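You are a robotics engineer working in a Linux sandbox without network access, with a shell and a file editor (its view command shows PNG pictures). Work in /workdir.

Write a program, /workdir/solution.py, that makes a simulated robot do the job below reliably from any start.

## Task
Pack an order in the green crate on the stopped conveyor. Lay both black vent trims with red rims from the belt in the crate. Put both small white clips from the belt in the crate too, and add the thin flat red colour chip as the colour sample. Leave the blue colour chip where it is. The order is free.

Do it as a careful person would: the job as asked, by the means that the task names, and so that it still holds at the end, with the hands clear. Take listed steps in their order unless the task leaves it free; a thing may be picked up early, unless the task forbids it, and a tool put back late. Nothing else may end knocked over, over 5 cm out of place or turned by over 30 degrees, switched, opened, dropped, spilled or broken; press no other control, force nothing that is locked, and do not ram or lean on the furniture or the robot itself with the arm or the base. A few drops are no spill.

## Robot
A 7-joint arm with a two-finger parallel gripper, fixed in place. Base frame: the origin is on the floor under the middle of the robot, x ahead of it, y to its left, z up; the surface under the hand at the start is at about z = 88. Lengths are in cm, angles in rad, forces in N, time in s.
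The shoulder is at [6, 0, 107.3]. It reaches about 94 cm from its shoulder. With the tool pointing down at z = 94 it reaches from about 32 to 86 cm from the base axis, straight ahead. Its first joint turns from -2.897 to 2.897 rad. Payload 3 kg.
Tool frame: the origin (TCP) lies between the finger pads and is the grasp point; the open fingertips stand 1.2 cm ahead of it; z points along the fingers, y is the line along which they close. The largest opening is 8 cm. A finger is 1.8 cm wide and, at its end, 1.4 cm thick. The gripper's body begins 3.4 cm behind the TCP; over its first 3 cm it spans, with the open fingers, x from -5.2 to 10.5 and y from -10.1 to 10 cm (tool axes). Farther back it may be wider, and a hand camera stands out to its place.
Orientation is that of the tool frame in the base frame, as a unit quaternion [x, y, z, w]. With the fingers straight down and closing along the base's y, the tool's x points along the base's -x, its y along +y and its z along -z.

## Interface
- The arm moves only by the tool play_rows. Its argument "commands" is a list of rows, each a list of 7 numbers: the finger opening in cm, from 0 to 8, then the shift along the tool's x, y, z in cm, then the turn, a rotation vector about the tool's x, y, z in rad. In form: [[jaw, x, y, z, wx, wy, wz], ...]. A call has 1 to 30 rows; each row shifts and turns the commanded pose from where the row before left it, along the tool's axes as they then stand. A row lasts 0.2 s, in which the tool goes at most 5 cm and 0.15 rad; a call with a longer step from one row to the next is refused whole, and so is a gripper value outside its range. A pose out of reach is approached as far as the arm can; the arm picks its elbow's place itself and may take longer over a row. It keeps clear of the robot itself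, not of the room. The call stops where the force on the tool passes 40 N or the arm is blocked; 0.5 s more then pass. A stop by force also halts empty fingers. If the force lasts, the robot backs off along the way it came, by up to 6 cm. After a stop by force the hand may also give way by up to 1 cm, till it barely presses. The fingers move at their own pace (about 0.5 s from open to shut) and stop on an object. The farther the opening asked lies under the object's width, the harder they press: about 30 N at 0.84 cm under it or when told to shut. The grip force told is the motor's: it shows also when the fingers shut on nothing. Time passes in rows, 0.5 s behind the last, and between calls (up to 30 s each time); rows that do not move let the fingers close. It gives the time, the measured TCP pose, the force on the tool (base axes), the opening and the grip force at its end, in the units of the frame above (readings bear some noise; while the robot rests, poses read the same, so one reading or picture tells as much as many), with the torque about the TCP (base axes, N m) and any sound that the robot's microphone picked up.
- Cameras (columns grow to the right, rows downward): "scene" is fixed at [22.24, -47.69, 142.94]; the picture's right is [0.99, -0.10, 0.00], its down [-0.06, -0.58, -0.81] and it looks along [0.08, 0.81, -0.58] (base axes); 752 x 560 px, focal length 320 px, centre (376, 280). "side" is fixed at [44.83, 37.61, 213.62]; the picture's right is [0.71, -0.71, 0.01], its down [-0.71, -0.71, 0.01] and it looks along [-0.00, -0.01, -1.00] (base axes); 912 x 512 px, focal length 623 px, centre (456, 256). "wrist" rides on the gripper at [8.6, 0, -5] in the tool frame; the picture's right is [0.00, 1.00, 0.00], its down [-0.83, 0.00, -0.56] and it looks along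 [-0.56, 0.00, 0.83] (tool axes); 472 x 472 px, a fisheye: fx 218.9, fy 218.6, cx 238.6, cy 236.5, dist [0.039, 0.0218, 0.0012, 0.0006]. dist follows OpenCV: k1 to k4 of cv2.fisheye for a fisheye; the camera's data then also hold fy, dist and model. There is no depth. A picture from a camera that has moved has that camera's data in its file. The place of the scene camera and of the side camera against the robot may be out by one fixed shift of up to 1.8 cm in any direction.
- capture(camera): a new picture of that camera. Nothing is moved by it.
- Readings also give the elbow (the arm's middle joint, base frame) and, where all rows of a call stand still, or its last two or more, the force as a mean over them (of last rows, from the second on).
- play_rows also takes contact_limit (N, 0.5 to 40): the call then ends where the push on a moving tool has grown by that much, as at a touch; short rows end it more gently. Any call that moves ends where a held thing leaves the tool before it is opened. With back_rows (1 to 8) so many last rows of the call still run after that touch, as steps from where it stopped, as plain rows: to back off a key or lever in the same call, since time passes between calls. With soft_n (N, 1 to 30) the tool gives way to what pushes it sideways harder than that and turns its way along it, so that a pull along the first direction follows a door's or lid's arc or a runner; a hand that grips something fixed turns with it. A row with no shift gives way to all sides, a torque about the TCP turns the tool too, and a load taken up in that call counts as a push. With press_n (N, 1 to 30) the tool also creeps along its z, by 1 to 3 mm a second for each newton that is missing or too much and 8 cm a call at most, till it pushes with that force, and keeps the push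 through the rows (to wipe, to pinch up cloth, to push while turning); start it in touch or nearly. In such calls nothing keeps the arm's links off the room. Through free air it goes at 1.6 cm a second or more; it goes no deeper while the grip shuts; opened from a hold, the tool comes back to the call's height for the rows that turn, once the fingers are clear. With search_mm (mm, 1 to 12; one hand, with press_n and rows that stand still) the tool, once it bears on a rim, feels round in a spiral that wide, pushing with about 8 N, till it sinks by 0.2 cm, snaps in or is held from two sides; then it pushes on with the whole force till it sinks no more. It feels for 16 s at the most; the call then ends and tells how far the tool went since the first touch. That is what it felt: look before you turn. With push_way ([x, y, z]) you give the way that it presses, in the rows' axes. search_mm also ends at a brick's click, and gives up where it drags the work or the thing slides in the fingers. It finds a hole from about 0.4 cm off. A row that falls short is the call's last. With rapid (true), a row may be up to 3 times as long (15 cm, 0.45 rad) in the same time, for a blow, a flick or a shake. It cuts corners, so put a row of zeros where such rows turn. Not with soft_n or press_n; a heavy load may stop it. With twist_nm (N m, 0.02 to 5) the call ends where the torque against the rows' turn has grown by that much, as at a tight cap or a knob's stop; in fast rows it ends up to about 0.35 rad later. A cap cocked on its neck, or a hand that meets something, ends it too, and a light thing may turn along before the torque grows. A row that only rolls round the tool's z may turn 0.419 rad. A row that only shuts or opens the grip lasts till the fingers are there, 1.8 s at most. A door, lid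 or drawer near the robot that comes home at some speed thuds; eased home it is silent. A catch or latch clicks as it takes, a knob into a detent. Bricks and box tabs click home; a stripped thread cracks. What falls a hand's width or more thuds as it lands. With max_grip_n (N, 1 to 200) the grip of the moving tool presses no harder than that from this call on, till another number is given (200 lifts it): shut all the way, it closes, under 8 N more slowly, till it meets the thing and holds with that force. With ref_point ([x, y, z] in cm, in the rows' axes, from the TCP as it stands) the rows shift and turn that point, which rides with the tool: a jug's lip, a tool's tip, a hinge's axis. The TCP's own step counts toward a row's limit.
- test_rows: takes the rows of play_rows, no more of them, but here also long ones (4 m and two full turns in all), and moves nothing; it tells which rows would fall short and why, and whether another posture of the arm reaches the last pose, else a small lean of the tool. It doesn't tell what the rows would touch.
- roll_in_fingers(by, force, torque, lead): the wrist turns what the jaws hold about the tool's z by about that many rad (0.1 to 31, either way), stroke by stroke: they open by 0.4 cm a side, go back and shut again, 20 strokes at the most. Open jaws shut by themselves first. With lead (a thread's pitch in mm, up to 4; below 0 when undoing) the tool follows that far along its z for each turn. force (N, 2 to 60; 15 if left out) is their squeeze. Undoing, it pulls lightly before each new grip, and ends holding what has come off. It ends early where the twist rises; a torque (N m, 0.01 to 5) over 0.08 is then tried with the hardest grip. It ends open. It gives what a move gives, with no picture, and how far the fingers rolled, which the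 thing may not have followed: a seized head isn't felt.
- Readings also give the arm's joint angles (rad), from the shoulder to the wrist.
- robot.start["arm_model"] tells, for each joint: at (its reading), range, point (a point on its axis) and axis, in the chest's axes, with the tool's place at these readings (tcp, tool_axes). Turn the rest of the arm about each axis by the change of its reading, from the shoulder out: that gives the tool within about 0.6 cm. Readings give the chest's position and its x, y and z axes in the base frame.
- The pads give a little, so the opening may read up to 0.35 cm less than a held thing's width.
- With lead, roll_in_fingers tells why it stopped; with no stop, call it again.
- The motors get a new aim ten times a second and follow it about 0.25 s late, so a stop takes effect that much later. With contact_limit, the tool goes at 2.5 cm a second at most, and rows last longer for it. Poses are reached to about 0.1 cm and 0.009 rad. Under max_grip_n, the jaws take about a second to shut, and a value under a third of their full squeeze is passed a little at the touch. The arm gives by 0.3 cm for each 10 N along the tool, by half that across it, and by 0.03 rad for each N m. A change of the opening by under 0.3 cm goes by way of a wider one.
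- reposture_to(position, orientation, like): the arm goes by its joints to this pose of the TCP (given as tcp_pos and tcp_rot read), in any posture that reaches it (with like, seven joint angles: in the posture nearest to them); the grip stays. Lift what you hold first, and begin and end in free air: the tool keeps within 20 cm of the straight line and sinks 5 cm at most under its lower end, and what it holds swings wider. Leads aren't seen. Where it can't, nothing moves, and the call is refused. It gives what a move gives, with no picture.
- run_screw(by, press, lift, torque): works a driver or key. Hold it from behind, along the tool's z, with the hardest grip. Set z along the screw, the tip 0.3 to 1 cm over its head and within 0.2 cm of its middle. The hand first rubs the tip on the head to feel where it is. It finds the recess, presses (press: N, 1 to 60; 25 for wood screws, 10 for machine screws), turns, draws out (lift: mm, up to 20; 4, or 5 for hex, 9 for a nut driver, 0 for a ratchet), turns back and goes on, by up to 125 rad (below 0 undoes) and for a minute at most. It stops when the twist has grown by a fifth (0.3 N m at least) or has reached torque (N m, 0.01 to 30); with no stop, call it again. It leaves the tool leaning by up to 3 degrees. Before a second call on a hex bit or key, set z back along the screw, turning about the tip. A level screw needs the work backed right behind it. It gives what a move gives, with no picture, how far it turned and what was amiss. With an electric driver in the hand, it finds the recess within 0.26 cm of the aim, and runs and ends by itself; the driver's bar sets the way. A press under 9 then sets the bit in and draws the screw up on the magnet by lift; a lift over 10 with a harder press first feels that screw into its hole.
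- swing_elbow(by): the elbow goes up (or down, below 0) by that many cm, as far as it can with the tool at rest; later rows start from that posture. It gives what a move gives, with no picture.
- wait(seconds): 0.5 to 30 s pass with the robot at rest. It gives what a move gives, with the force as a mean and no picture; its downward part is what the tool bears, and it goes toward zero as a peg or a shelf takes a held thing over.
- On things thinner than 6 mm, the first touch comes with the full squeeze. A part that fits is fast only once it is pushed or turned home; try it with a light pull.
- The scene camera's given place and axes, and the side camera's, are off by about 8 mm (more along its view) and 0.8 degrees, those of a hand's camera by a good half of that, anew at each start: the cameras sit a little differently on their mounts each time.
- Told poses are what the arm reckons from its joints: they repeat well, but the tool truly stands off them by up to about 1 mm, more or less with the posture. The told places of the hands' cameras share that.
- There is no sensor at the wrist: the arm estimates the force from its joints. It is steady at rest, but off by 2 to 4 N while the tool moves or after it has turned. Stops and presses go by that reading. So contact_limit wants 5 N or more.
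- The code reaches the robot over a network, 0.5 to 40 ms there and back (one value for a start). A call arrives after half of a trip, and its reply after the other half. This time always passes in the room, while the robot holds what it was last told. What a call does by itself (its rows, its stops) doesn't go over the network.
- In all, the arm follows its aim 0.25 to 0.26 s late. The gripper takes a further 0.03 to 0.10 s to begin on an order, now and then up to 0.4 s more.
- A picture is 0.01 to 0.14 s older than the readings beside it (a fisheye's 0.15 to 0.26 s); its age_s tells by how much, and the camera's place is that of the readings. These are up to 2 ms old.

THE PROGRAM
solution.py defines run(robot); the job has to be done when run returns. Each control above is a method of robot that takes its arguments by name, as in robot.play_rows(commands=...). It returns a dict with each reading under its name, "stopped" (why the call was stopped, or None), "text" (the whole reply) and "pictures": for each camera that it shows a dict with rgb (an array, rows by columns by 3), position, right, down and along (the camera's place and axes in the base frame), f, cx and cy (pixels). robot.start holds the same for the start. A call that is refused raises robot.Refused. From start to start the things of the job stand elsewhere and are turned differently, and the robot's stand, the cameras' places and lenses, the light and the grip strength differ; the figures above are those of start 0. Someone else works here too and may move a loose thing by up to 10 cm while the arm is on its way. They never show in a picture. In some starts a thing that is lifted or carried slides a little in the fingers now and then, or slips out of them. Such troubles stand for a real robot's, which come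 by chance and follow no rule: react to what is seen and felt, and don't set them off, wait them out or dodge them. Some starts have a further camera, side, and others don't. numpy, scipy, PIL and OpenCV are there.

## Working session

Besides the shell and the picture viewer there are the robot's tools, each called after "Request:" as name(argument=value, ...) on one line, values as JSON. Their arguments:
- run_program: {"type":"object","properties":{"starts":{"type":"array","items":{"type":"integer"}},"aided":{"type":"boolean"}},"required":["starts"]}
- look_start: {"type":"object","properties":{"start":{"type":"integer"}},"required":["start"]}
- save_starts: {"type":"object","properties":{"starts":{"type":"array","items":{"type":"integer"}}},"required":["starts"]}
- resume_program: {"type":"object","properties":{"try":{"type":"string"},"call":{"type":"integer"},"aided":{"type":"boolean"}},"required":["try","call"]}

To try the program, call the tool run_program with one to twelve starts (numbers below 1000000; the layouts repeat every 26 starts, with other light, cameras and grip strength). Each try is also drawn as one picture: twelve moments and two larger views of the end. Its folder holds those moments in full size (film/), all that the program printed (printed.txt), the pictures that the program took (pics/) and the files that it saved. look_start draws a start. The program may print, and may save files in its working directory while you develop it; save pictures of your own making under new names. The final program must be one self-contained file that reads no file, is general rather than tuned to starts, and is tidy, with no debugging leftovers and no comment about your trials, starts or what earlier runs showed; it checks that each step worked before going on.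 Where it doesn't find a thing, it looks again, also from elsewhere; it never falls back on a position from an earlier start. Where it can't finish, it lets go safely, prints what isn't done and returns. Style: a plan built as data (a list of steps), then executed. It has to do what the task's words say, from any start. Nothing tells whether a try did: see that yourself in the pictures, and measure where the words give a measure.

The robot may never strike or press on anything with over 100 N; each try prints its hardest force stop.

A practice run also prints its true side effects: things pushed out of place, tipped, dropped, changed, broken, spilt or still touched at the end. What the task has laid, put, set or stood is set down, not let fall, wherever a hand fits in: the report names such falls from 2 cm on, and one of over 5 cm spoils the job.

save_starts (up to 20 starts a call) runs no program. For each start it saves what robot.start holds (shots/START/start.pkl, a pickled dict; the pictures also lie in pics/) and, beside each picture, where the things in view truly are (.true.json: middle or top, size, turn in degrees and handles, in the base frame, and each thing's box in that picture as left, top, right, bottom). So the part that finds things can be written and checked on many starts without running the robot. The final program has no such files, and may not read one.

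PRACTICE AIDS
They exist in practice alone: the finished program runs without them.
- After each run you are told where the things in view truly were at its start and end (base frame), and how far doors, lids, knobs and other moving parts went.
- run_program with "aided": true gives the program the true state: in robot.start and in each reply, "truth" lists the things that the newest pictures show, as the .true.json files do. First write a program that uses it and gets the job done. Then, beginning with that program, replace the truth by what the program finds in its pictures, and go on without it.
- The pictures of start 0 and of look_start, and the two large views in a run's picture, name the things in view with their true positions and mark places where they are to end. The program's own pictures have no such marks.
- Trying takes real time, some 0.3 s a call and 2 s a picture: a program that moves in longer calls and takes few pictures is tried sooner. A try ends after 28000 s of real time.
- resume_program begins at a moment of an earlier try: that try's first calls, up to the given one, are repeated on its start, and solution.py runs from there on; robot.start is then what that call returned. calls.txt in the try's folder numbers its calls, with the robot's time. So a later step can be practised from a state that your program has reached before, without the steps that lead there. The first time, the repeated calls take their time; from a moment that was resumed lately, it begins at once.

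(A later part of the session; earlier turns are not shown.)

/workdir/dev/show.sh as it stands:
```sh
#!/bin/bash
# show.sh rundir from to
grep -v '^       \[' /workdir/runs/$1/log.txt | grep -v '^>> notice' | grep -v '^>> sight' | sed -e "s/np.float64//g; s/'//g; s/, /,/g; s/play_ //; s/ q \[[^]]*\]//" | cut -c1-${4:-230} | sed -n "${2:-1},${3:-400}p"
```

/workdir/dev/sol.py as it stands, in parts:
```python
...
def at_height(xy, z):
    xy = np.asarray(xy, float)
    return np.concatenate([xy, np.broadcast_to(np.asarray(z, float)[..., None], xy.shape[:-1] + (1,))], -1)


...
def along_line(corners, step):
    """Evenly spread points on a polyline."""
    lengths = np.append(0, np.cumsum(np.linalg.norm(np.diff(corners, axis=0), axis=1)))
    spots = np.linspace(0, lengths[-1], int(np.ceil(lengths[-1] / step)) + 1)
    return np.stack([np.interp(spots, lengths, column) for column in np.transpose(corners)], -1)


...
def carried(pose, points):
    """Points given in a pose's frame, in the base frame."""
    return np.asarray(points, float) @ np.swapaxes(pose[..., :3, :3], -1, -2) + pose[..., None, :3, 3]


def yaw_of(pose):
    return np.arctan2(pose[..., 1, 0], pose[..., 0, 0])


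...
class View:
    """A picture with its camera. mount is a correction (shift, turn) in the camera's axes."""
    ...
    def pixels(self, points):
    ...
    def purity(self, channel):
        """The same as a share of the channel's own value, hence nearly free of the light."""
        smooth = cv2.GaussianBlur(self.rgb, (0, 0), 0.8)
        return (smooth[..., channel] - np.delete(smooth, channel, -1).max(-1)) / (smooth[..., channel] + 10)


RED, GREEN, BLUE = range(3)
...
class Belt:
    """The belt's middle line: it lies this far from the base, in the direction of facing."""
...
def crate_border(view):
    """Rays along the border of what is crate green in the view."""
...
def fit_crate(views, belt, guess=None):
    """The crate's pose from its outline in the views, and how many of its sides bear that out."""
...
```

```bash
cd /workdir/dev; cat p6_arm.py p7_job.py
```

```text
# ---------------------------------------------------------------- moving
class Trouble(Exception):
    """Something did not work out; the step that met it may be tried anew."""


FREE = dict(step=4.5, turn=0.13)
LADEN = dict(step=3.0, turn=0.09)
WARY = dict(step=0.5, turn=0.03, contact_limit=9)
FEELING = dict(step=0.14, turn=0.01, contact_limit=5.5)
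HAULING = dict(step=0.5, turn=0.03, contact_limit=28)


class Arm:
    def __init__(self, robot):
        self.robot, self.opening = robot, 8.0
        self.shoulder = np.add(robot.start["chest position"], robot.start["arm_model"]["point"][1])
        self._note(robot.start)

    def _note(self, reply):
        self.pose = rigid(reply["tcp_pos"], Rotation.from_quat(reply["tcp_rot"]).as_matrix())
        self.gap, self.elbow = reply["finger_gap"], np.array(reply["elbow"])
        away, (x, y, z) = self.pose[:3, 3] - self.shoulder, self.pose[:3, :3].T
        rough = np.arctan2(away[1], away[0]) + np.pi - reply["joint angles"][6]
        yaw = rough + wrap(np.arctan2(y[0], -y[1]) - rough)
        self.stance = np.array([*self.pose[:3, 3], yaw, np.arctan2(x[2], -z[2])])
        return reply["stopped"]

    def _play(self, rows, **options):
        return self._note(self.robot.play_rows(commands=np.asarray(rows, float).tolist(), **options))

    def move(self, goal, step, turn, **options):
        """Goes straight to a stance, gently at both ends; gives the reason if it was stopped."""
        start, span = self.stance, goal - self.stance
        steps = max(np.linalg.norm(span[:3]) / step, np.abs(span[3:]).sum() / turn)
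        ramp = 2 if step > 1 and steps > 0.5 else 0
        calls = int(steps / 27) + 1
        for call in range(calls):
            count = int(steps / calls) + 1 + ramp
            pace = np.minimum(np.minimum(np.arange(1, count + 1), np.arange(count, 0, -1)), ramp + 1)
            shares = (call + np.cumsum(pace) / pace.sum()) / calls
            poses = np.concatenate([[self.pose], tool_pose(start + shares[:, None] * span)])
            deltas = np.linalg.inv(poses[:-1]) @ poses[1:]
            rows = np.column_stack([np.full(count, self.opening), deltas[:, :3, 3],
                                    Rotation.from_matrix(deltas[:, :3, :3]).as_rotvec()])
            stop = self._play(rows, **options)
            if stop:
                return stop
        return None

    def error(self, goal):
        """How far the hand is from a stance, with its turn counted at 10 cm from the tool's axis."""
        return np.linalg.norm((goal - self.stance) * [1, 1, 1, 10, 10])

    def reach(self, goal, manner, within=1.0):
        """Goes to a stance and makes sure that it got there."""
        for _ in range(3):
            if self.error(goal) < min(within, 0.1):
                return
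            stop = self.move(goal, **manner)
            if self.error(goal) < within and not stop:
                return
            if stop:
                raise Trouble(f"the arm was stopped ({stop})")
        if self.error(goal) > within + 0.3:
            raise Trouble("the arm fell short of its goal")

    def grip(self, opening):
        self.opening = opening
        self._play([[opening, 0, 0, 0, 0, 0, 0]] * 2)

    def raise_elbow(self, height):
        if self.elbow[2] < height - 1.0:
            self._note(self.robot.swing_elbow(by=float(height - self.elbow[2])))

    def picture(self):
        return self.robot.capture(camera="wrist")["pictures"]["wrist"]


# ---------------------------------------------------------------- the job
class Packer:
    def __init__(self, robot):
        self.arm, self.start_pictures = Arm(robot), list(robot.start["pictures"].values())
        self.room = Room(self.arm.shoulder)
        self.mount = np.zeros(6)        # correction to the hand camera's told place
        self.views = []                 # those of the first survey
        self.load = None                # what the hand holds, posed in the tool's frame
        self.trail = []                 # the way back out to free air
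        self.drawn = []                 # how the crate was moved: the haul and the motion that came of it
        self.misses = []                # places at which a grasp came to nothing

    # ------------------------------------------------------------ getting about
    def travel(self, goal):
        self.back_out()
        room = self.room
        route = plan_route(room, self.arm.stance, goal, self.arm.gap, self.load)
        if route.merit < LEAST and route.margin < 0:
            raise Trouble("there is no clear way")
        for stance in route.path[1:]:
            self.arm.reach(stance, LADEN if self.load else FREE)
        if not self.load:
            self.arm.raise_elbow(room.posture(goal)[1][2])

    def follow(self, path, manner=WARY, within=0.25):
        """Goes in among the things, and remembers the way back."""
        for stance in path:
            self.trail.append(self.arm.stance)
            self.arm.reach(stance, manner, within)

    def back_out(self):
        while self.trail:
            self.arm.reach(self.trail[-1], WARY if len(self.trail) > 1 else LADEN)
            self.trail.pop()

    # ------------------------------------------------------------ looking
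    def look(self, stance=None):
        if stance is not None:
            self.travel(stance)
        return View(self.arm.picture(), self.mount)

    def look_along(self, alongs, across=0.0):
        if self.room.belt.local(self.arm.stance)[1] > np.mean(alongs):
            alongs = alongs[::-1]
        return [self.look(vantage(self.room, self.room.belt.world(across, along), HIGH_Z)) for along in alongs]

    def notice(self, views, kinds=(TRIM, RED_CHIP, BLUE_CHIP, CLIP)):
        """Brings the list of the things on the belt up to date with these views."""
        room = self.room
        for kind in kinds:
            sightings = sorted(((view, Thing(kind, pose)) for view in views for pose in kind.find(view, room.belt, BELT_Z)),
                               key=lambda sighting: np.linalg.norm(sighting[0].place - sighting[1].pose[:3, 3]))
            others = [thing for thing in room.things if thing.kind is not kind]
            earlier = [thing for thing in room.things if thing.kind is kind
                       and not any(in_plain_view(thing, view) for view in views)]
            kept = []
            for thing in [thing for view, thing in sightings if room.is_credible(thing, view)] + earlier:
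                if all(np.linalg.norm(thing.place - other.place) > kind.same for other in kept):
                    kept.append(thing)
            room.things = others + kept

    def notice_crate(self, views):
        crate, sides = fit_crate(views, self.room.belt, self.room.crate)
        if sides < 3:
            raise Trouble("the crate is not clearly seen")
        if self.room.crate is None:
            self.room.crate = crate
        else:
            yaw = yaw_of(self.room.crate)
            self.room = self.room.with_crate(lying(*crate[:2, 3], yaw + wrap(yaw_of(crate) - yaw, np.pi)))

    def look_at_crate(self, attempt=0):
        place = self.room.crate[:2, 3] + 5 * attempt * heading(2.4 * attempt)
        view = self.look(vantage(self.room, place, HIGH_Z))
        self.notice_crate([view])
        return view

    # ------------------------------------------------------------ steps that prepare
    def find_conveyor(self, attempt):
        self.arm.reach(raised(self.arm.stance, max(self.arm.stance[2], HIGH_Z)), FREE)
        views = [View(picture) for picture in self.start_pictures]
        if attempt:
            azimuth = (0, 0.8, -0.8)[attempt % 3]
            self.arm.reach(np.array([*(self.arm.shoulder[:2] + 48 * heading(azimuth)), HIGH_Z, azimuth + np.pi, 0]), FREE)
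            views = [self.look()]
        self.room.belt, score = find_belt(views, np.radians(np.arange(-100, 100, 1.5)), 0.5)
        if score < 0.15:
            raise Trouble("the conveyor is not seen")

    def survey(self, attempt):
        """Looks over the whole belt from above."""
        self.views += self.look_along(np.array([-62, -36, -8, 22, 52]) + 7 * attempt, -4 * attempt)
        self.interpret((RED_CHIP, BLUE_CHIP))

    def interpret(self, kinds):
        room = self.room
        room.belt = find_belt(self.views, room.belt.facing + np.radians(np.arange(-3, 3.1, 0.25)), 0.25)[0]
        self.notice_crate(self.views)
        self.room.rods = [along for along, _ in find_rods(self.views, room.belt)]
        self.notice(self.views, kinds)

    def calibrate(self, attempt):
        """Finds how the hand's camera sits, from a chip seen from several sides."""
        room = self.room
        chips = sorted(room.things, key=lambda chip: abs(np.linalg.norm(chip.place - room.shoulder[:2]) - 55))
        if not chips:
            self.survey(attempt + 1)
            raise Trouble("no colour chip is seen")
        place = chips[attempt % len(chips)].place
        views = []
        for turn, z in ((1.7, 106), (3.1, 110), (4.5, 105), (5.7, 108)):
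            yaw = room.azimuth(place) + turn
            stances = np.array([(*(place - back * heading(room.azimuth(place)) - 2 * heading(yaw)), z, yaw, 0)
                                for back in (0, 3, -3, 6, -6, 9, 12, 15)])
            clear = room.margin(stances, 8) > 3
            views += [self.look(stances[clear][0])] if clear.any() else []
        mount, misfit = fit_mount(self.views + views, room.belt)
        if misfit > 1.5:
            raise Trouble("the chip's sightings do not agree")
        self.mount = mount
        for view in self.views + views:
            view.remount(mount)

    def take_stock(self, attempt):
        """Finds the crate, the rods over it and the things on the belt."""
        along = self.room.belt.local(self.room.crate[:2, 3])[1]
        self.views += self.look_along([along + 12 + 5 * attempt], -6)
        self.views.append(self.look(vantage(self.room, self.room.crate[:2, 3], HIGH_Z)))
        self.interpret((TRIM, RED_CHIP, BLUE_CHIP, CLIP))

    # ------------------------------------------------------------ handling
    def candidate(self, kind):
        """The thing of that kind to take next, the farthest first; it is searched for if none is known."""
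        for search in range(3):
            things = [thing for thing in self.room.things if thing.kind is kind]
            if things:
                return min(things, key=lambda thing: 100 * sum(np.linalg.norm(thing.place - miss) < 2 for miss in self.misses)
                           - np.linalg.norm(thing.place - self.room.shoulder[:2]))
            if search < 2:
                self.notice(self.look_along(np.array([-40, -10, 20, 50]) + 12 * search, -8 * search))
        raise Trouble(f"no {kind.name} is seen on the belt")

    def sight(self, thing, view):
        """The thing as the view shows it now, or None."""
        self.notice([view], {thing.kind, BLUE_CHIP, CLIP, RED_CHIP})
        near = [other for other in self.room.things if other.kind is thing.kind and other is not thing
                and np.linalg.norm(other.place - thing.place) < 12]
        return min(near, key=lambda other: np.linalg.norm(other.place - thing.place), default=None)

    def take(self, thing, plan_next=None):
        """Picks a thing up, after a close look at it."""
        kind = thing.kind
        self.back_out()
        self.arm.grip(kind.wide)
        for _ in range(4):
            grasp = plan_grasp(self.room, thing, plan_next)
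            if grasp.margin < LEAST:
                self.misses.append(thing.place)
                raise Trouble(f"the {kind.name} cannot be reached")
            seen = self.sight(thing, self.look(grasp.path[0]))
            if seen is None:
                seen = self.sight(thing, self.look(vantage(self.room, thing.place, CARRY_Z + 8)))
                if seen is None:
                    self.room = self.room.without(thing)
                    raise Trouble(f"the {kind.name} is no longer there")
                self.travel(grasp.path[0])
            end, moved = follow_thing(grasp.path[-1], thing, seen)
            thing = seen
            if moved < 1.0:
                break
        self.follow([backed(end, end[2] + 3)], LADEN)
        self.trail = [backed(end, CARRY_Z)]
        self.descend(end, kind is RED_CHIP)
        self.arm.grip(0.0)
        self.load, self.room = in_hand(thing, self.arm.stance), self.room.without(thing)
        if not self.holds():
            self.misses.append(thing.place)
            self.load = None
            self.room.things.append(thing)
            self.arm.grip(kind.wide)
            raise Trouble(f"the fingers missed the {kind.name}")
        self.back_out()
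        self.check_hold()

    def descend(self, end, to_touch):
        """The last 3 cm down to a grasp; for a flat thing, until the fingertips touch the belt."""
        if to_touch:
            self.arm.reach(backed(end, end[2] + 0.7), WARY, 0.25)
            touched = self.arm.move(raised(end, end[2] - 0.6), **FEELING)
            if not touched or self.arm.stance[2] > end[2] + 0.12:
                raise Trouble("the fingertips did not find the belt")
        else:
            self.arm.reach(end, WARY, 0.2)

    def holds(self):
        return self.load.kind.held[0] < self.arm.gap < self.load.kind.held[1]

    def check_hold(self):
        if not self.holds():
            raise Trouble(f"the {self.load.kind.name} has slipped")

    def lay(self, approach):
        """Sets the load down by touch, lets it go, and gives it as it then lies."""
        if approach.margin < LEAST:
            raise Trouble(f"there is no room for the {self.load.kind.name}")
        entry, *way, end = approach.path
        self.travel(entry)
        self.check_hold()
        self.follow([*way, raised(end, end[2] + 1.6)], WARY, 0.3)
        self.check_hold()
        self.arm.move(raised(end, end[2] - 0.7), **FEELING)
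        if self.arm.stance[2] > end[2] + 1.2:
            raise Trouble(f"the {self.load.kind.name} came to rest too high")
        laid = Thing(self.load.kind, tool_pose(end) @ self.load.pose)
        self.arm.grip(min(self.load.kind.loose, self.arm.gap + 1.3))
        self.load = None
        return Thing(laid.kind, lying(*laid.place, yaw_of(laid.pose), laid.pose[2, 3]))

    def recover(self):
        """After trouble: gets out into free air, and takes note of a load that is lost."""
        if self.load and not self.holds():
            lost, self.load = self.load.kind, None
            self.back_out()
            self.arm.grip(lost.wide)
            self.notice(self.look_along([-40, -10, 20, 50]))
        self.back_out()

    # ------------------------------------------------------------ steps that move things
    def slide_crate(self, haul):
        """Slides the crate with the open fingers, and gives the motion that it is then seen to have made."""
        before, approach = self.room.crate, haul.approach(self.room)
        if approach.margin < LEAST:
            raise Trouble("the crate's wall cannot be reached")
        above, hook, end = approach.path
        self.arm.grip(8.0)
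        self.travel(above)
        self.follow([hook])
        stop = self.arm.move(end, **HAULING)
        done = (self.arm.stance - hook)[:2] @ heading(haul.outward) - (end - hook)[:2] @ heading(haul.outward) + haul.length
        free = shifted(self.arm.stance, -1.3 * np.sign(haul.length) * heading(haul.outward))
        self.trail = [backed(free, CARRY_Z), free]
        self.room = replace(haul, length=done if done * haul.length > 0 else 0).result(self.room)
        self.look_at_crate()
        return self.room.crate @ np.linalg.inv(before)

    def draw_crate_out(self, attempt):
        """Where a rod bars the way into the crate, draws the crate out from under it."""
        for _ in range(5):
            haul = plan_haul(self.room, self.candidate(TRIM))
            if haul is None:
                return
            for thing in haul.blockers(self.room)[:1]:
                self.take(thing)
                self.room.things.append(self.lay(plan_parking(haul.result(self.room), self.load, thing.place)))
                break
            else:
                self.drawn.append((haul, self.slide_crate(haul)))
                return

    def pack(self, kind, count, attempt):
        """Lays things of a kind in the crate until that many are in it."""
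        while sum(thing.kind is kind for thing in self.room.packed) < count:
            if not self.load:
                self.take(self.candidate(kind), plan_packing if kind is TRIM else None)
            self.room.packed.append(self.lay(plan_packing(self.room, self.load)))
            self.look_at_crate()

    def push_crate_back(self, attempt):
        while self.drawn:
            haul, motion = self.drawn[-1]
            self.look_at_crate(attempt)
            home = np.linalg.inv(motion) @ self.room.crate
            outward = haul.outward + wrap(yaw_of(self.room.crate) - haul.outward, np.pi / 2)
            length = (home - self.room.crate)[:2, 3] @ heading(outward)
            if length > -1.5:
                self.drawn.pop()
            else:
                self.drawn[-1] = (haul, self.slide_crate(Haul(outward, length)) @ motion)


def in_plain_view(thing, view):
    corners = thing.corners()
    around = corners + 1.5 * unit(corners - thing.pose[:3, 3])
    near = np.linalg.norm(thing.place - view.place[:2]) < 0.8 * (view.place[2] - BELT_Z)
    return near and view.sample(view.rgb, around[None])[1].all()


def follow_thing(stance, before, after):
    """The stance carried along with a thing that is seen anew, and how far that takes it."""
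    turn = {TRIM: wrap(yaw_of(after.pose) - yaw_of(before.pose)), CLIP: 0.0}.get(
        before.kind, wrap(yaw_of(after.pose) - yaw_of(before.pose), np.pi))
    place = after.place + turn2(turn) @ (stance[:2] - before.place)
    return np.array([*place, stance[2], stance[3] + turn, stance[4]]), np.linalg.norm(place - stance[:2]) + 10 * abs(turn)


@dataclass
class Step:
    what: str
    action: callable
    arguments: tuple = ()
    attempts: int = 3
    vital: bool = False


PLAN = [
    Step("find the conveyor", Packer.find_conveyor, attempts=4, vital=True),
    Step("look over the belt", Packer.survey, vital=True),
    Step("calibrate the hand's camera", Packer.calibrate, vital=True),
    Step("find the crate and the things", Packer.take_stock, vital=True),
    Step("draw the crate clear of the rods", Packer.draw_crate_out),
    Step("lay both vent trims in the crate", Packer.pack, (TRIM, 2), 8),
    Step("put both clips in the crate", Packer.pack, (CLIP, 2), 8),
    Step("add the red chip", Packer.pack, (RED_CHIP, 1), 6),
    Step("push the crate back to its place", Packer.push_crate_back),
]


def perform(packer, step):
    for attempt in range(step.attempts):
        try:
            packer.recover()
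            step.action(packer, *step.arguments, attempt)
            return True
        except Trouble as trouble:
            print(f"{step.what}: {trouble}")
    return False


def run(robot):
    packer, undone = Packer(robot), []
    for index, step in enumerate(PLAN):
        if not perform(packer, step):
            undone += PLAN[index:] if step.vital else [step]
            if step.vital:
                break
    print("Not done: " + "; ".join(step.what for step in undone) if undone else "The order is packed.")
```

```bash
cd /workdir/dev; ./show.sh 010_start79 1 400 170 | grep -v capture | sed -n '88,200p'; ls /workdir/runs; cat lays.py
```

```text
80 16 5.5 t168 [67.65,-32.48,92.34] F [-0.4,0.7,-2.2] gap 1.29 22.8 stopped in row 16: the force on the tool changed by as much as was asked; the commanded pose now lies 
81 2  t170 [67.65,-32.48,92.35] F [-0.2,0.5,-0.7] gap 2.59 0.1   
>> look_at_crate cpu31
82 7  t172 [67.76,-32.45,104.7] F [0.5,1.2,-1.7] gap 2.59 0.1   
83 7  t173 [60.8,-35.6,124.89] F [-0.2,-0.1,-0.7] gap 2.59 0.2   
!! trouble notice_crate the crate is not clearly seen
!! trouble look_at_crate the crate is not clearly seen
!! trouble pack the crate is not clearly seen
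>> pack cpu32 vent trim 2 3
>> pack cpu32 white clip 2 0
>> take cpu32 white clip[48.11 54.23] None
85 2  t175 [60.82,-35.57,124.9] F [-0.8,0.1,-0.2] gap 5.0 0.0   
86 17  t179 [54.53,9.39,114.79] F [-3.9,-1.8,2.1] gap 5.0 0.1   
87 17  t183 [48.01,54.25,104.6] F [-2.9,-0.6,3.7] gap 5.0 0.0   
88 swing 0  t184 [48.04,54.22,104.61] F [-2.8,0.0,3.4] gap 5.0 0.0   
   things [(red c,63.33,24.63,(69.5)),(blue ,64.17,59.18,(90.6)),(white,48.1,54.55,(0.0)),(white,55.3,28.04,(0.0))]
90 7  t186 [48.08,54.48,92.24] F [-2.6,-2.0,3.1] gap 5.0 0.1   
91 6 9 t188 [48.12,54.53,89.33] F [-0.9,-0.4,2.0] gap 5.0 0.0   
92 2  t189 [48.1,54.55,89.32] F [-1.2,-0.8,1.9] gap 0.0 17.8   
93 2  t190 [48.11,54.56,89.45] F [-1.3,-0.7,0.9] gap 5.0 0.0   
!! trouble take the fingers missed the white clip
!! trouble pack the fingers missed the white clip
94 8  t192 [48.21,54.63,104.61] F [-0.7,0.7,-0.7] gap 5.0 0.0   
>> pack cpu32 white clip 2 1
>> take cpu32 white clip[55.3  28.04] None
95 2  t193 [48.22,54.61,104.59] F [-1.1,1.0,-0.3] gap 5.0 0.0   
96 9  t195 [55.2,27.91,104.55] F [-1.5,1.5,-1.0] gap 5.0 0.1   
   things [(red c,63.41,24.55,(70.0)),(blue ,64.17,59.18,(90.6)),(white,55.45,28.09,(0.0)),(white,45.81,45.31,(0.0)),(white,48.1,54.55,(0.0))]
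98 7  t198 [55.44,28.15,92.26] F [-1.9,0.3,3.2] gap 5.0 0.0   
99 6 9 t199 [55.42,28.09,89.31] F [-0.1,0.3,-0.1] gap 5.0 0.0   
100 2  t200 [55.39,28.15,89.52] F [1.1,0.7,1.3] gap 0.98 23.0   
101 8  t203 [55.47,28.13,104.43] F [0.9,0.3,-3.5] gap 0.98 23.3   
>> lay cpu33 m1.32 [ 70.03 -27.02  89.92   3.89   0.  ]
102 29  t210 [70.17,-27.01,104.76] F [1.5,1.4,-4.6] gap 0.98 23.5   
103 27 9 t216 [70.11,-26.93,91.49] F [-0.1,-0.6,1.6] gap 0.98 23.4   
104 17 5.5 t219 [70.09,-27.04,89.92] F [0.1,-0.8,0.2] gap 0.98 22.8 stopped in row 16: the force on the tool changed by as much as was asked; the commanded pose now lies 
105 2  t221 [70.05,-27.02,89.92] F [0.8,-1.2,-1.2] gap 2.27 0.0   
>> look_at_crate cpu33
106 7  t223 [70.21,-26.98,104.79] F [0.1,-1.0,-1.1] gap 2.27 0.0   
107 13  t226 [60.91,-35.54,125.03] F [4.2,1.5,-4.1] gap 2.27 0.0   
   crate [ 62.38 -36.48] 43.3
>> take cpu34 white clip[45.81 45.31] None
109 2  t228 [60.92,-35.53,125.02] F [4.3,1.6,-3.5] gap 4.97 0.1   
110 17  t231 [53.41,4.95,114.81] F [0.8,-1.4,-1.7] gap 4.97 0.0   
111 17  t235 [45.65,45.27,104.71] F [-1.5,-2.1,-0.3] gap 4.97 0.0   
   things [(red c,63.41,24.55,(70.0)),(blue ,64.17,59.18,(90.6)),(white,45.41,45.72,(0.0))]
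113 7  t237 [45.46,45.73,92.25] F [-1.7,0.8,-0.9] gap 4.97 0.0   
114 6 9 t239 [45.42,45.71,89.32] F [1.9,0.2,2.3] gap 4.97 0.0   
115 2  t240 [45.46,45.72,89.56] F [1.0,-1.9,6.1] gap 0.98 23.6   
116 8  t242 [45.41,45.69,104.4] F [1.0,-1.0,-0.5] gap 0.98 23.4   
>> lay cpu35 m0.86 [ 72.32 -30.4   89.96   3.9    0.  ]
117 29  t249 [72.19,-30.4,104.79] F [2.5,0.1,0.1] gap 0.98 23.3   
118 27 9 t255 [72.19,-30.39,91.51] F [-0.8,-0.2,1.5] gap 0.98 23.1   
119 17 5.5 t259 [72.36,-30.54,90.13] F [1.0,0.8,0.8] gap 0.98 22.8 stopped in row 15: the force on the tool changed by as much as was asked; the commanded pose now lies o
120 2  t260 [72.28,-30.43,90.1] F [1.4,0.2,0.1] gap 2.27 0.0   
>> look_at_crate cpu35
121 7  t262 [72.2,-30.44,104.78] F [0.8,0.0,-3.2] gap 2.27 0.0   
122 13  t265 [60.71,-35.45,125.03] F [2.8,-1.4,-4.6] gap 2.27 0.1   
   crate [ 62.47 -36.43] 43.2
>> pack cpu35 red chip 1 0
>> take cpu35 red chip[63.41 24.55] None
124 2  t267 [60.71,-35.44,125.01] F [3.0,-1.2,-4.2] gap 7.42 0.0   
125 17  t271 [63.43,24.52,104.59] F [2.9,-2.1,-3.8] gap 7.42 0.0   
   things [(red c,63.42,24.7,(69.7)),(blue ,64.17,59.18,(90.6))]
127 7  t273 [63.4,24.67,92.31] F [1.6,0.2,-1.4] gap 7.42 0.0   
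128 5 9 t274 [63.41,24.66,90.0] F [0.2,1.5,0.3] gap 7.42 0.2   
129 10 5.5 t277 [63.41,24.72,89.26] F [-0.4,0.4,1.1] gap 7.38 0.1 stopped in row 9: the force on the tool changed by as much as was asked; the commanded pose now lies on 
130 2  t278 [63.41,24.72,89.26] F [-0.1,0.2,-0.2] gap 5.39 22.7   
131 8  t280 [63.36,24.65,104.56] F [1.4,-0.9,-3.7] gap 5.39 23.1   
>> lay cpu36 m1.35 [ 59.84 -38.9   93.66   0.75   0.  ]
132 25  t287 [59.52,-38.88,104.58] F [2.3,0.9,-4.3] gap 5.39 23.5   
133 19 9 t291 [59.85,-38.87,95.28] F [1.5,0.2,-1.1] gap 5.39 23.3   
134 17 5.5 t295 [59.8,-38.89,93.25] F [-1.4,-0.4,2.2] gap 5.39 22.9 stopped in row 17: the force on the tool changed by as much as was asked; the commanded pose now lies 
135 2  t296 [59.8,-38.89,93.25] F [-1.3,-0.2,1.4] gap 6.4 0.1   
>> look_at_crate cpu36
136 6  t298 [59.52,-38.85,104.54] F [-1.0,-1.2,2.0] gap 6.4 0.2   
137 17  t302 [60.76,-35.33,125.08] F [-1.8,-0.6,1.1] gap 6.4 0.2   
   crate [ 62.45 -36.37] 43.5
>> push_crate_back cpu36 0
003_start25
004_start25
005_start12
006_start52
006_start53
006_start54
006_start55
006_start56
006_start57
006_start58
006_start59
006_start60
006_start61
006_start62
006_start63
007_start64
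007_start65
007_start66
007_start67
007_start69
007_start70
007_start71
007_start72
007_start74
007_start75
008_start55
009_start79
010_start79
from sol import *
import pickle
ROD={0:-51.6,1:-51.7,2:-56.6,3:-56.7,4:-61.7,5:-56.7,6:-56.7,7:-61.7,8:-51.6,9:-61.6,10:-51.6,11:-56.7,12:-46.7,13:-56.7,14:-56.7,15:-46.7,16:-56.7,17:-46.5,18:-51.7,19:-56.6,20:-51.6,21:-56.7,22:-51.7,23:-61.7,24:-56.7,25:-51.7}
lay=pickle.load(open('/workdir/dev/lay.pkl','rb'))
def room_of(L):
    f,d,T=lay[L]; r=Room(np.array([6,0,107.3]),Belt(f,d)); r.rods=[ROD[L],ROD[L]-22.5]
    for t in T:
        P=lying(*t['centre'][:2],np.radians(t['yaw']))
        if 'crate' in t['name']: r.crate=P
        else: r.things.append(Thing(TRIM if 'vent' in t['name'] else CLIP if 'clip' in t['name'] else RED_CHIP,P))
    return r
```

```bash
cd /workdir/dev; grep capture ../runs/010_start79/log.txt | sed -e "s/np.float64//g; s/'//g; s/, /,/g" | python3 -c "
import sys,re
for l in sys.stdin:
    print(l.split('[')[0], re.findall(r'\(clip[^)]*\)|\(\d,[^)]*\)',l)[:4])
"; grep -n 'things' ../runs/010_start79/log.txt | sed -e "s/np.float64//g; s/'//g; s/, /,/g" | cut -c1-260; cat ../runs/010_start79/printed.txt; ls ../runs/010_start79 ../runs/010_start79/pics | head -50
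```

```text
3 capture 0  ['(clip,[55.3,28.3,89.1],5.0,0)', '(clip,[48.0,54.6,89.1],-90.0,0)']
5 capture 1  ['(clip,[55.3,28.3,89.1],5.0,0)', '(clip,[48.0,54.6,89.1],-90.0,0)']
7 capture 2  ['(clip,[55.3,28.3,89.1],5.0,0)', '(clip,[48.0,54.6,89.1],-90.0,0)']
9 capture 3  ['(clip,[55.3,28.3,89.1],5.0,0)', '(clip,[48.0,54.6,89.1],-90.0,0)']
11 capture 4  ['(clip,[55.3,28.3,89.1],5.0,0)', '(clip,[48.0,54.6,89.1],-90.0,0)']
13 capture 5  ['(clip,[55.3,28.3,89.1],5.0,0)', '(clip,[48.0,54.6,89.1],-90.0,0)']
15 capture 6  ['(clip,[55.3,28.3,89.1],5.0,0)', '(clip,[48.0,54.6,89.1],-90.0,0)']
17 capture 7  ['(clip,[55.3,28.3,89.1],5.0,0)', '(clip,[48.0,54.6,89.1],-90.0,0)']
19 capture 8  ['(clip,[55.3,28.3,89.1],5.0,0)', '(clip,[48.0,54.6,89.1],-90.0,0)']
21 capture 9  ['(clip,[55.3,28.3,89.1],5.0,0)', '(clip,[48.0,54.6,89.1],-90.0,0)']
23 capture 10  ['(clip,[55.3,28.3,89.1],5.0,0)', '(clip,[48.0,54.6,89.1],-90.0,0)']
26 capture 11  ['(clip,[55.3,28.3,89.1],5.0,0)', '(clip,[48.0,54.6,89.1],-90.0,0)']
37 capture 12  ['(clip,[55.3,28.3,89.1],5.0,0)', '(clip,[48.0,54.6,89.1],-90.0,0)']
40 capture 13  ['(clip,[55.3,28.3,89.1],5.0,0)', '(clip,[48.0,54.6,89.1],-90.0,0)']
48 capture 14  ['(clip,[55.3,28.3,89.1],5.0,0)', '(clip,[48.0,54.6,89.1],-90.0,0)']
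50 capture 15  ['(clip,[55.3,28.3,89.1],5.0,0)', '(clip,[48.0,54.6,89.1],-90.0,0)']
52 capture 16  ['(clip,[55.3,28.3,89.1],5.0,0)', '(clip,[48.0,54.6,89.1],-90.0,0)']
54 capture 17  ['(clip,[55.3,28.3,89.1],5.0,0)', '(clip,[48.0,54.6,89.1],-90.0,0)']
57 capture 18  ['(clip,[55.3,28.3,89.1],5.0,0)', '(clip,[48.0,54.6,89.1],-90.0,0)']
64 capture 19  ['(clip,[55.3,28.3,89.1],5.0,0)', '(clip,[48.0,54.6,89.1],-90.0,0)']
66 capture 20  ['(clip,[55.3,28.3,89.1],5.0,0)', '(clip,[48.0,54.6,89.1],-90.0,0)']
68 capture 21  ['(clip,[55.3,28.3,89.1],5.0,0)', '(clip,[48.0,54.6,89.1],-90.0,0)']
70 capture 22  ['(clip,[55.3,28.3,89.1],5.0,0)', '(clip,[48.0,54.6,89.1],-90.0,0)']
73 capture 23  ['(clip,[55.3,28.3,89.1],5.0,0)', '(clip,[48.0,54.6,89.1],-90.0,0)']
84 capture 24  ['(clip,[55.3,28.3,89.1],5.0,0)', '(clip,[48.0,54.6,89.1],-90.0,0)']
89 capture 25  ['(clip,[55.3,28.3,89.1],5.0,0)', '(clip,[48.0,54.6,89.1],-90.0,0)']
97 capture 26  ['(clip,[55.3,28.3,89.1],5.0,0)', '(clip,[45.4,45.7,89.1],-95.0,0)']
108 capture 27  ['(clip,[70.2,-26.9,89.5],-131.0,0)', '(clip,[45.4,45.7,89.1],-95.0,0)']
112 capture 28  ['(clip,[70.2,-26.9,89.5],-131.0,0)', '(clip,[45.4,45.7,89.1],-95.0,0)']
123 capture 29  ['(clip,[70.2,-26.9,89.5],-131.0,0)', '(clip,[72.4,-30.4,89.5],126.0,0)']
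126 capture 30  ['(clip,[70.2,-26.9,89.5],-131.0,0)', '(clip,[72.4,-30.4,89.5],126.0,0)']
138 capture 31  ['(clip,[70.2,-26.9,89.5],-131.0,0)', '(clip,[72.4,-30.4,89.5],126.0,0)']
23:   things [(red c,63.39,24.79,(69.7)),(blue ,64.21,59.63,(90.8))]
61:   things [(vent ,56.61,40.54,(82.7)),(vent ,59.05,9.42,(-90.5)),(red c,63.35,24.69,(69.6)),(blue ,64.15,59.4,(90.6)),(white,48.18,54.43,(0.0)),(white,55.32,28.18,(0.0))]
90:   things [(red c,63.35,24.69,(69.6)),(blue ,64.15,59.4,(90.6)),(vent ,56.47,40.61,(82.9)),(vent ,59.05,9.42,(-90.5)),(white,55.33,28.35,(0.0)),(white,47.98,54.83,(0.0))]
131:   things [(red c,63.35,24.69,(69.6)),(blue ,64.15,59.4,(90.6)),(vent ,59.25,9.39,(-90.2)),(white,55.33,28.35,(0.0)),(white,47.98,54.83,(0.0))]
149:   things [(vent ,59.35,9.47,(-91.4)),(red c,63.36,24.57,(69.4)),(blue ,64.09,59.35,(90.8)),(white,55.29,28.23,(0.0)),(white,48.1,54.38,(0.0))]
176:   things [(red c,63.36,24.57,(69.4)),(blue ,64.09,59.35,(90.8)),(vent ,59.5,9.6,(-91.2)),(white,55.29,28.23,(0.0)),(white,48.1,54.38,(0.0))]
193:   things [(vent ,64.52,9.49,(-88.5)),(red c,63.33,24.63,(69.5)),(blue ,64.17,59.18,(90.6)),(white,55.3,28.04,(0.0)),(white,48.11,54.23,(0.0))]
220:   things [(red c,63.33,24.63,(69.5)),(blue ,64.17,59.18,(90.6)),(vent ,64.74,9.64,(-88.1)),(white,55.3,28.04,(0.0)),(white,48.11,54.23,(0.0))]
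261:   things [(red c,63.33,24.63,(69.5)),(blue ,64.17,59.18,(90.6)),(white,48.1,54.55,(0.0)),(white,55.3,28.04,(0.0))]
289:   things [(red c,63.41,24.55,(70.0)),(blue ,64.17,59.18,(90.6)),(white,55.45,28.09,(0.0)),(white,45.81,45.31,(0.0)),(white,48.1,54.55,(0.0))]
325:   things [(red c,63.41,24.55,(70.0)),(blue ,64.17,59.18,(90.6)),(white,45.41,45.72,(0.0))]
361:   things [(red c,63.42,24.7,(69.7)),(blue ,64.17,59.18,(90.6))]
lay both vent trims in the crate: the vent trim has slipped
lay both vent trims in the crate: the vent trim has slipped
lay both vent trims in the crate: the crate is not clearly seen
put both clips in the crate: the fingers missed the white clip
The order is packed.
real 479 cpu 37
../runs/010_start79:
calls.txt
data.pkl
film
film.png
log.txt
pics
printed.txt
solution.py

../runs/010_start79/pics:
000_scene.json
000_scene.png
000_side.json
000_side.png
000_wrist.json
000_wrist.png
004_wrist.json
004_wrist.png
006_wrist.json
006_wrist.png
008_wrist.json
008_wrist.png
011_wrist.json
011_wrist.png
013_wrist.json
013_wrist.png
016_wrist.json
016_wrist.png
018_wrist.json
018_wrist.png
021_wrist.json
021_wrist.png
023_wrist.json
023_wrist.png
026_wrist.json
026_wrist.png
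028_wrist.json
028_wrist.png
033_wrist.json
033_wrist.png
048_wrist.json
048_wrist.png
052_wrist.json
052_wrist.png
062_wrist.json
062_wrist.png
064_wrist.json
064_wrist.png
067_wrist.json
```

```bash
cd /workdir/dev; cat > ld.py <<'E'
from sol import *
import pickle
def load(run):
    d=pickle.load(open(f'/workdir/runs/{run}/data.pkl','rb'))
    belt=Belt(*d['belt'])
    for v in d['views']: v['view']=View(v['pic'],d['mount'])
    return d['views'],belt
def tr(v,name): return [t for t in v['truth'] if name in t['name'] and 'yaw' in t]
def sheet(imgs,path,cols=4,scale=1):
    imgs=[np.asarray(i).astype(np.uint8) for i in imgs]
    while len(imgs)%cols: imgs.append(imgs[0]*0)
    s=np.vstack([np.hstack(imgs[i:i+cols]) for i in range(0,len(imgs),cols)])
    cv2.imwrite(path,cv2.resize(s,None,fx=scale,fy=scale,interpolation=cv2.INTER_AREA)[...,::-1])
E
python3 -c "
from ld import *
V,b=load('010_start79')
for i in (11,13,24,27,29,31):
    v=V[i];c,s=fit_crate([v['view']],b);t=tr(v,'crate')[0];print(i,v['step'],c[:2,3].round(2),np.degrees(yaw_of(c)).round(1),s,t['centre'],t['yaw'])
sheet([V[i]['pic']['rgb'] for i in (13,24,31,14)],'/tmp/a.png',2)
"
```

```text
Traceback (most recent call last):
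  File "<string>", line 5, in <module>
    v=V[i];c,s=fit_crate([v['view']],b);t=tr(v,'crate')[0];print(i,v['step'],c[:2,3].round(2),np.degrees(yaw_of(c)).round(1),s,t['centre'],t['yaw'])
                                                                             ~^^^^^^
TypeError: 'NoneType' object is not subscriptable
```

View /tmp/a.png

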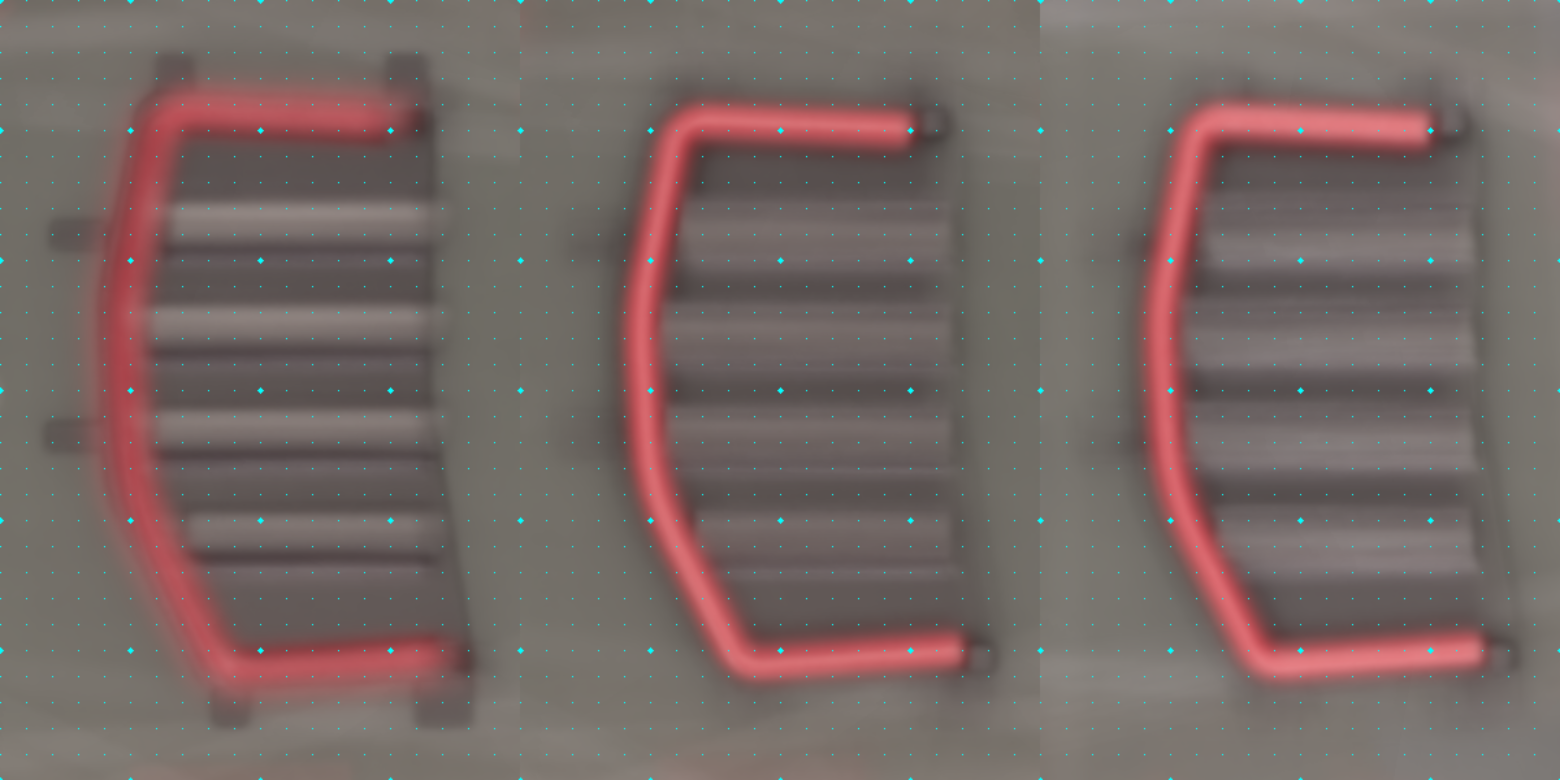

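```bash
cd /workdir/dev; python3 -c "
from ld import *
V,b=load('010_start79')
for i in (10,12,23,24,27,29,31):
    v=V[i];c,s=fit_crate([v['view']],b);t=tr(v,'crate')[0]
    print(i,v['step'],None if c is None else (c[:2,3].round(2),np.degrees(yaw_of(c)).round(1)),s,t['centre'],t['yaw'])
sheet([V[i]['pic']['rgb'] for i in (12,24,31,23)],'/tmp/a.png',2)
"
```

```text
10 take_stock (array([ 62.42, -36.48]), np.float64(43.1)) 4 [62.2, -36.3, 94.0] -137.0
12 look_at_crate (array([ 62.49, -36.53]), np.float64(43.0)) 3 [62.2, -36.3, 94.0] -137.0
23 take None 0 [62.2, -36.3, 94.0] -137.0
24 look_at_crate (array([ 62.55, -36.41]), np.float64(-136.9)) 2 [62.2, -36.3, 94.0] -137.0
27 look_at_crate (array([ 62.38, -36.48]), np.float64(43.3)) 3 [62.2, -36.3, 94.0] -137.0
29 look_at_crate (array([ 62.47, -36.43]), np.float64(43.2)) 3 [62.2, -36.3, 94.0] -137.0
31 look_at_crate (array([ 62.45, -36.37]), np.float64(43.5)) 3 [62.2, -36.3, 94.0] -137.0
```

View /tmp/a.png

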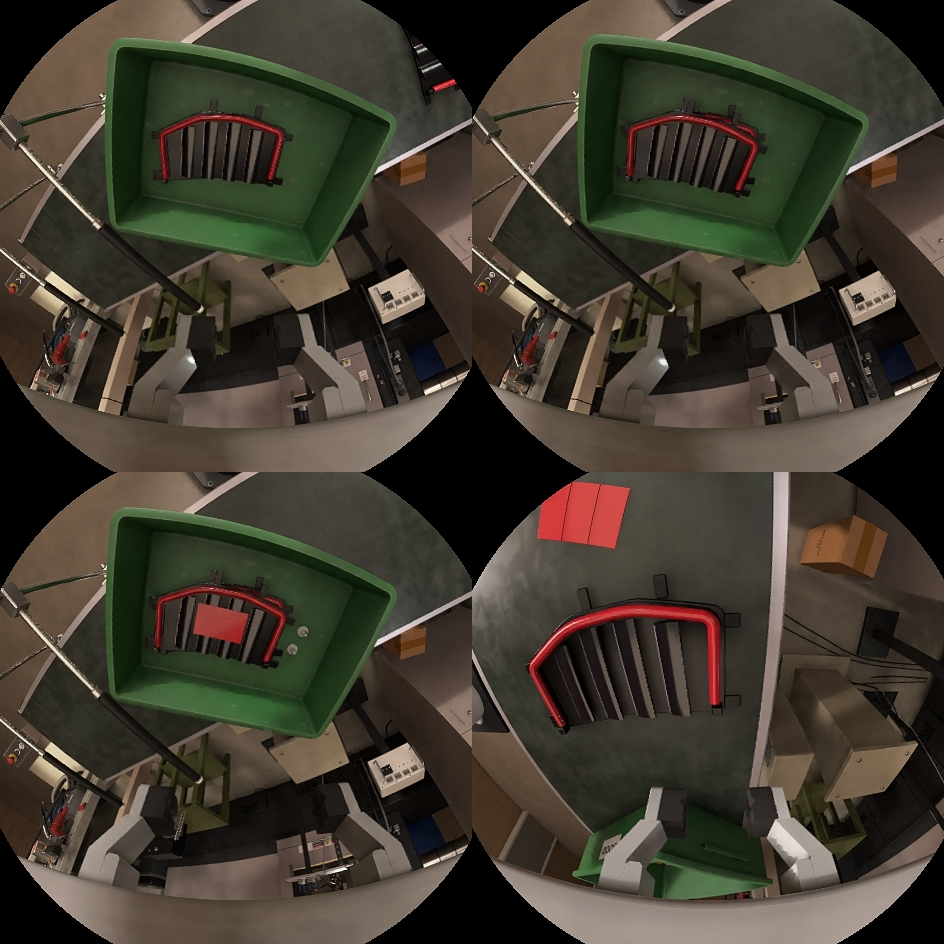

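```bash
cd /workdir/dev; python3 -c "
from ld import *
V,b=load('010_start79')
ims=[]
for i in (24,10):
    v=V[i]['view'];c,s=fit_crate([v],b);im=v.rgb.copy()
    g=(v.purity(GREEN)*600).clip(0,255)
    im=cv2.resize(im,None,fx=1.6,fy=1.6)
    for p in v.pixels(v.place+crate_border(v)): cv2.circle(im,tuple((p*1.6+.3).astype(int)),1,(255,255,0),-1)
    P=along_line(np.array([(20,15),(-20,15),(-20,-15),(20,-15),(20,15)]),2)
    for p in v.pixels(carried(c,at_height(P,12))): cv2.circle(im,tuple((p*1.6+.3).astype(int)),1,(255,0,255),-1)
    ims+=[im[:480],cv2.resize(np.dstack([g]*3),None,fx=1.6,fy=1.6)[:480]]
sheet(ims,'/tmp/a.png',2)
"
```

```text
(no output)
```

View /tmp/a.png

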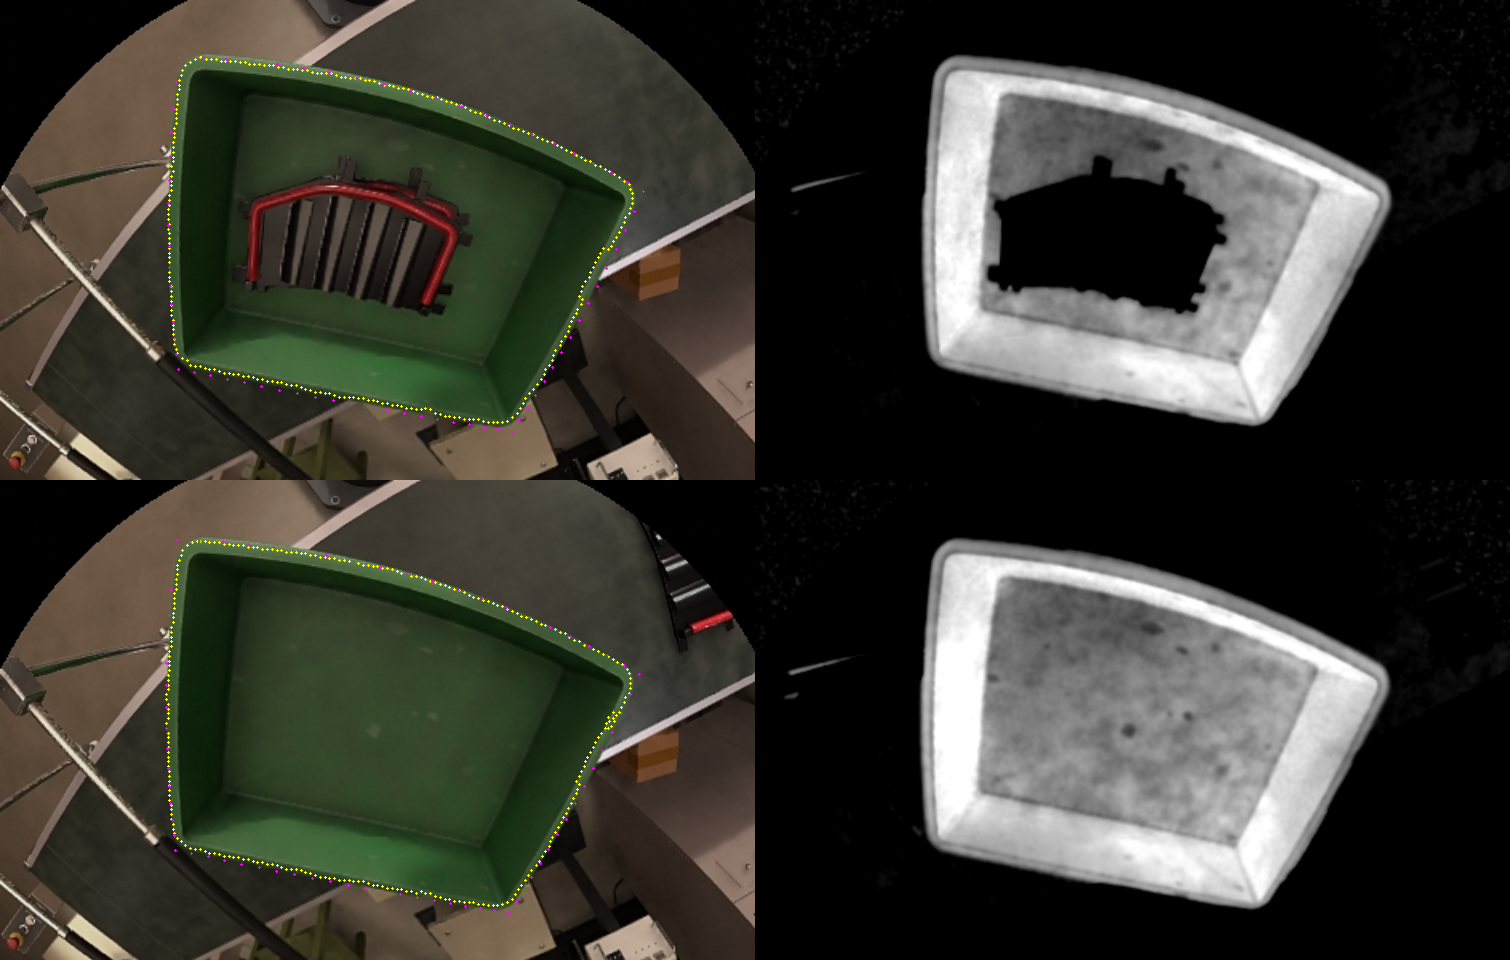

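```bash
cd /workdir/dev; cat t_cal.py | head -30; cat t_find.py | head -40; ls; python3 -c "
import pickle
d=pickle.load(open('../runs/006_start52/data.pkl','rb')); print(type(d), len(d)); print(d[0].keys() if isinstance(d,list) else d.keys())
c=pickle.load(open('cal.pkl','rb')); print(type(c), list(c.items())[:1])"
```

```text
from sol import *
import cam, pickle, time
np.set_printoptions(precision=2,suppress=True,linewidth=200)
out={}
for s in cam.SURV:
    t0=time.time()
    D=cam.survey(s); V=[View(d['pic']) for d in D]; T=cam.alltruth(D)
    belt,sc=find_belt(V[:5],np.radians(np.arange(-100,100,1.5)),0.5)
    mount,mis=fit_mount(V,belt)
    belt,sc=find_belt(V[:5],belt.facing+np.radians(np.arange(-2,2.01,.2)),0.25)
    errs=[]
    for col,nm in ((RED,'red colour'),(BLUE,'blue')):
        t=[t for t in T if nm in t['name']]
        if not t: continue
        errs.append(np.array([chip_pose(v.on_plane(o,88.15))[:2]-t[0]['centre'][:2] for v in V for o in chip_outlines(v,col,belt)]).reshape(-1,2))
    print(s,'belt %.1f %.2f %.2f'%(np.degrees(belt.facing),belt.distance,sc),'mount',mount[:3],np.degrees(mount[3:]),'mis %.2f'%mis,[len(e) for e in errs],'err',errs[0].mean(0),'max %.2f'%max(np.abs(e).max() for e in errs if len(e)),'%.1fs'%(time.time()-t0))
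    out[s]=(belt.facing,belt.distance,mount)
pickle.dump(out,open('cal.pkl','wb'))
from sol import *
import cam, pickle, time
np.set_printoptions(precision=2,suppress=True,linewidth=200)
cal=pickle.load(open('cal.pkl','rb')); lay={}
for s in cam.SURV:
    D=cam.survey(s); V=[View(d['pic'],cal[s][2]) for d in D]; T=cam.alltruth(D); belt=Belt(*cal[s][:2])
    t0=time.time(); E=[]
    for v in V:
        for p in find_trims(v,belt):
            t=min([t for t in T if 'vent' in t['name']],key=lambda t:np.linalg.norm(p[:2,3]-t['centre'][:2]))
            E.append([*((p[:2,3]-t['centre'][:2])@p[:2,:2]),np.degrees(wrap(yaw_of(p)-np.radians(t['yaw'])))])
    E=np.array(E); t1=time.time()
    c,sides=fit_crate(V[:5],belt); t=[t for t in T if 'crate' in t['name']][0]; t2=time.time()
    rods=find_rods(V[:5],belt)
    print(s,s%26,'trim',len(E),E.mean(0),np.abs(E).max(0),'crate',c[:2,3]-t['centre'][:2],'%.1f'%np.degrees(wrap(yaw_of(c)-np.radians(t['yaw']),np.pi)),sides,'at',belt.local(t['centre']),'%.0f'%np.degrees(wrap(yaw_of(c)-belt.facing-np.pi/2,np.pi)),'rods',np.array(rods).ravel(),'%.1f %.1f'%(t1-t0,t2-t1))
acc.pkl
base.py
cal.pkl
cam.py
dbg.py
lay.pkl
lays.py
ld.py
mk.sh
p1_head.py
p2_view.py
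p3_find.py
p4_room.py
p5_plan.py
p6_arm.py
p7_job.py
show.sh
sol.py
t_belt.py
t_cal.py
t_clip.py
t_find.py
t_lay.py
t_plan.py
t_trim.py
t_v.py
tab.py
<class 'list'> 10
dict_keys(['tag', 'pic', 'p', 'R', 'q', 'truth'])
<class 'dict'> [(52, (np.float64(0.7871434926494426), np.float64(65.75), array([-1.70264620e-01,  2.89510183e-01, -2.79180833e-01, -6.18637365e-03,
        1.77138510e-03,  2.18834197e-04])))]
```

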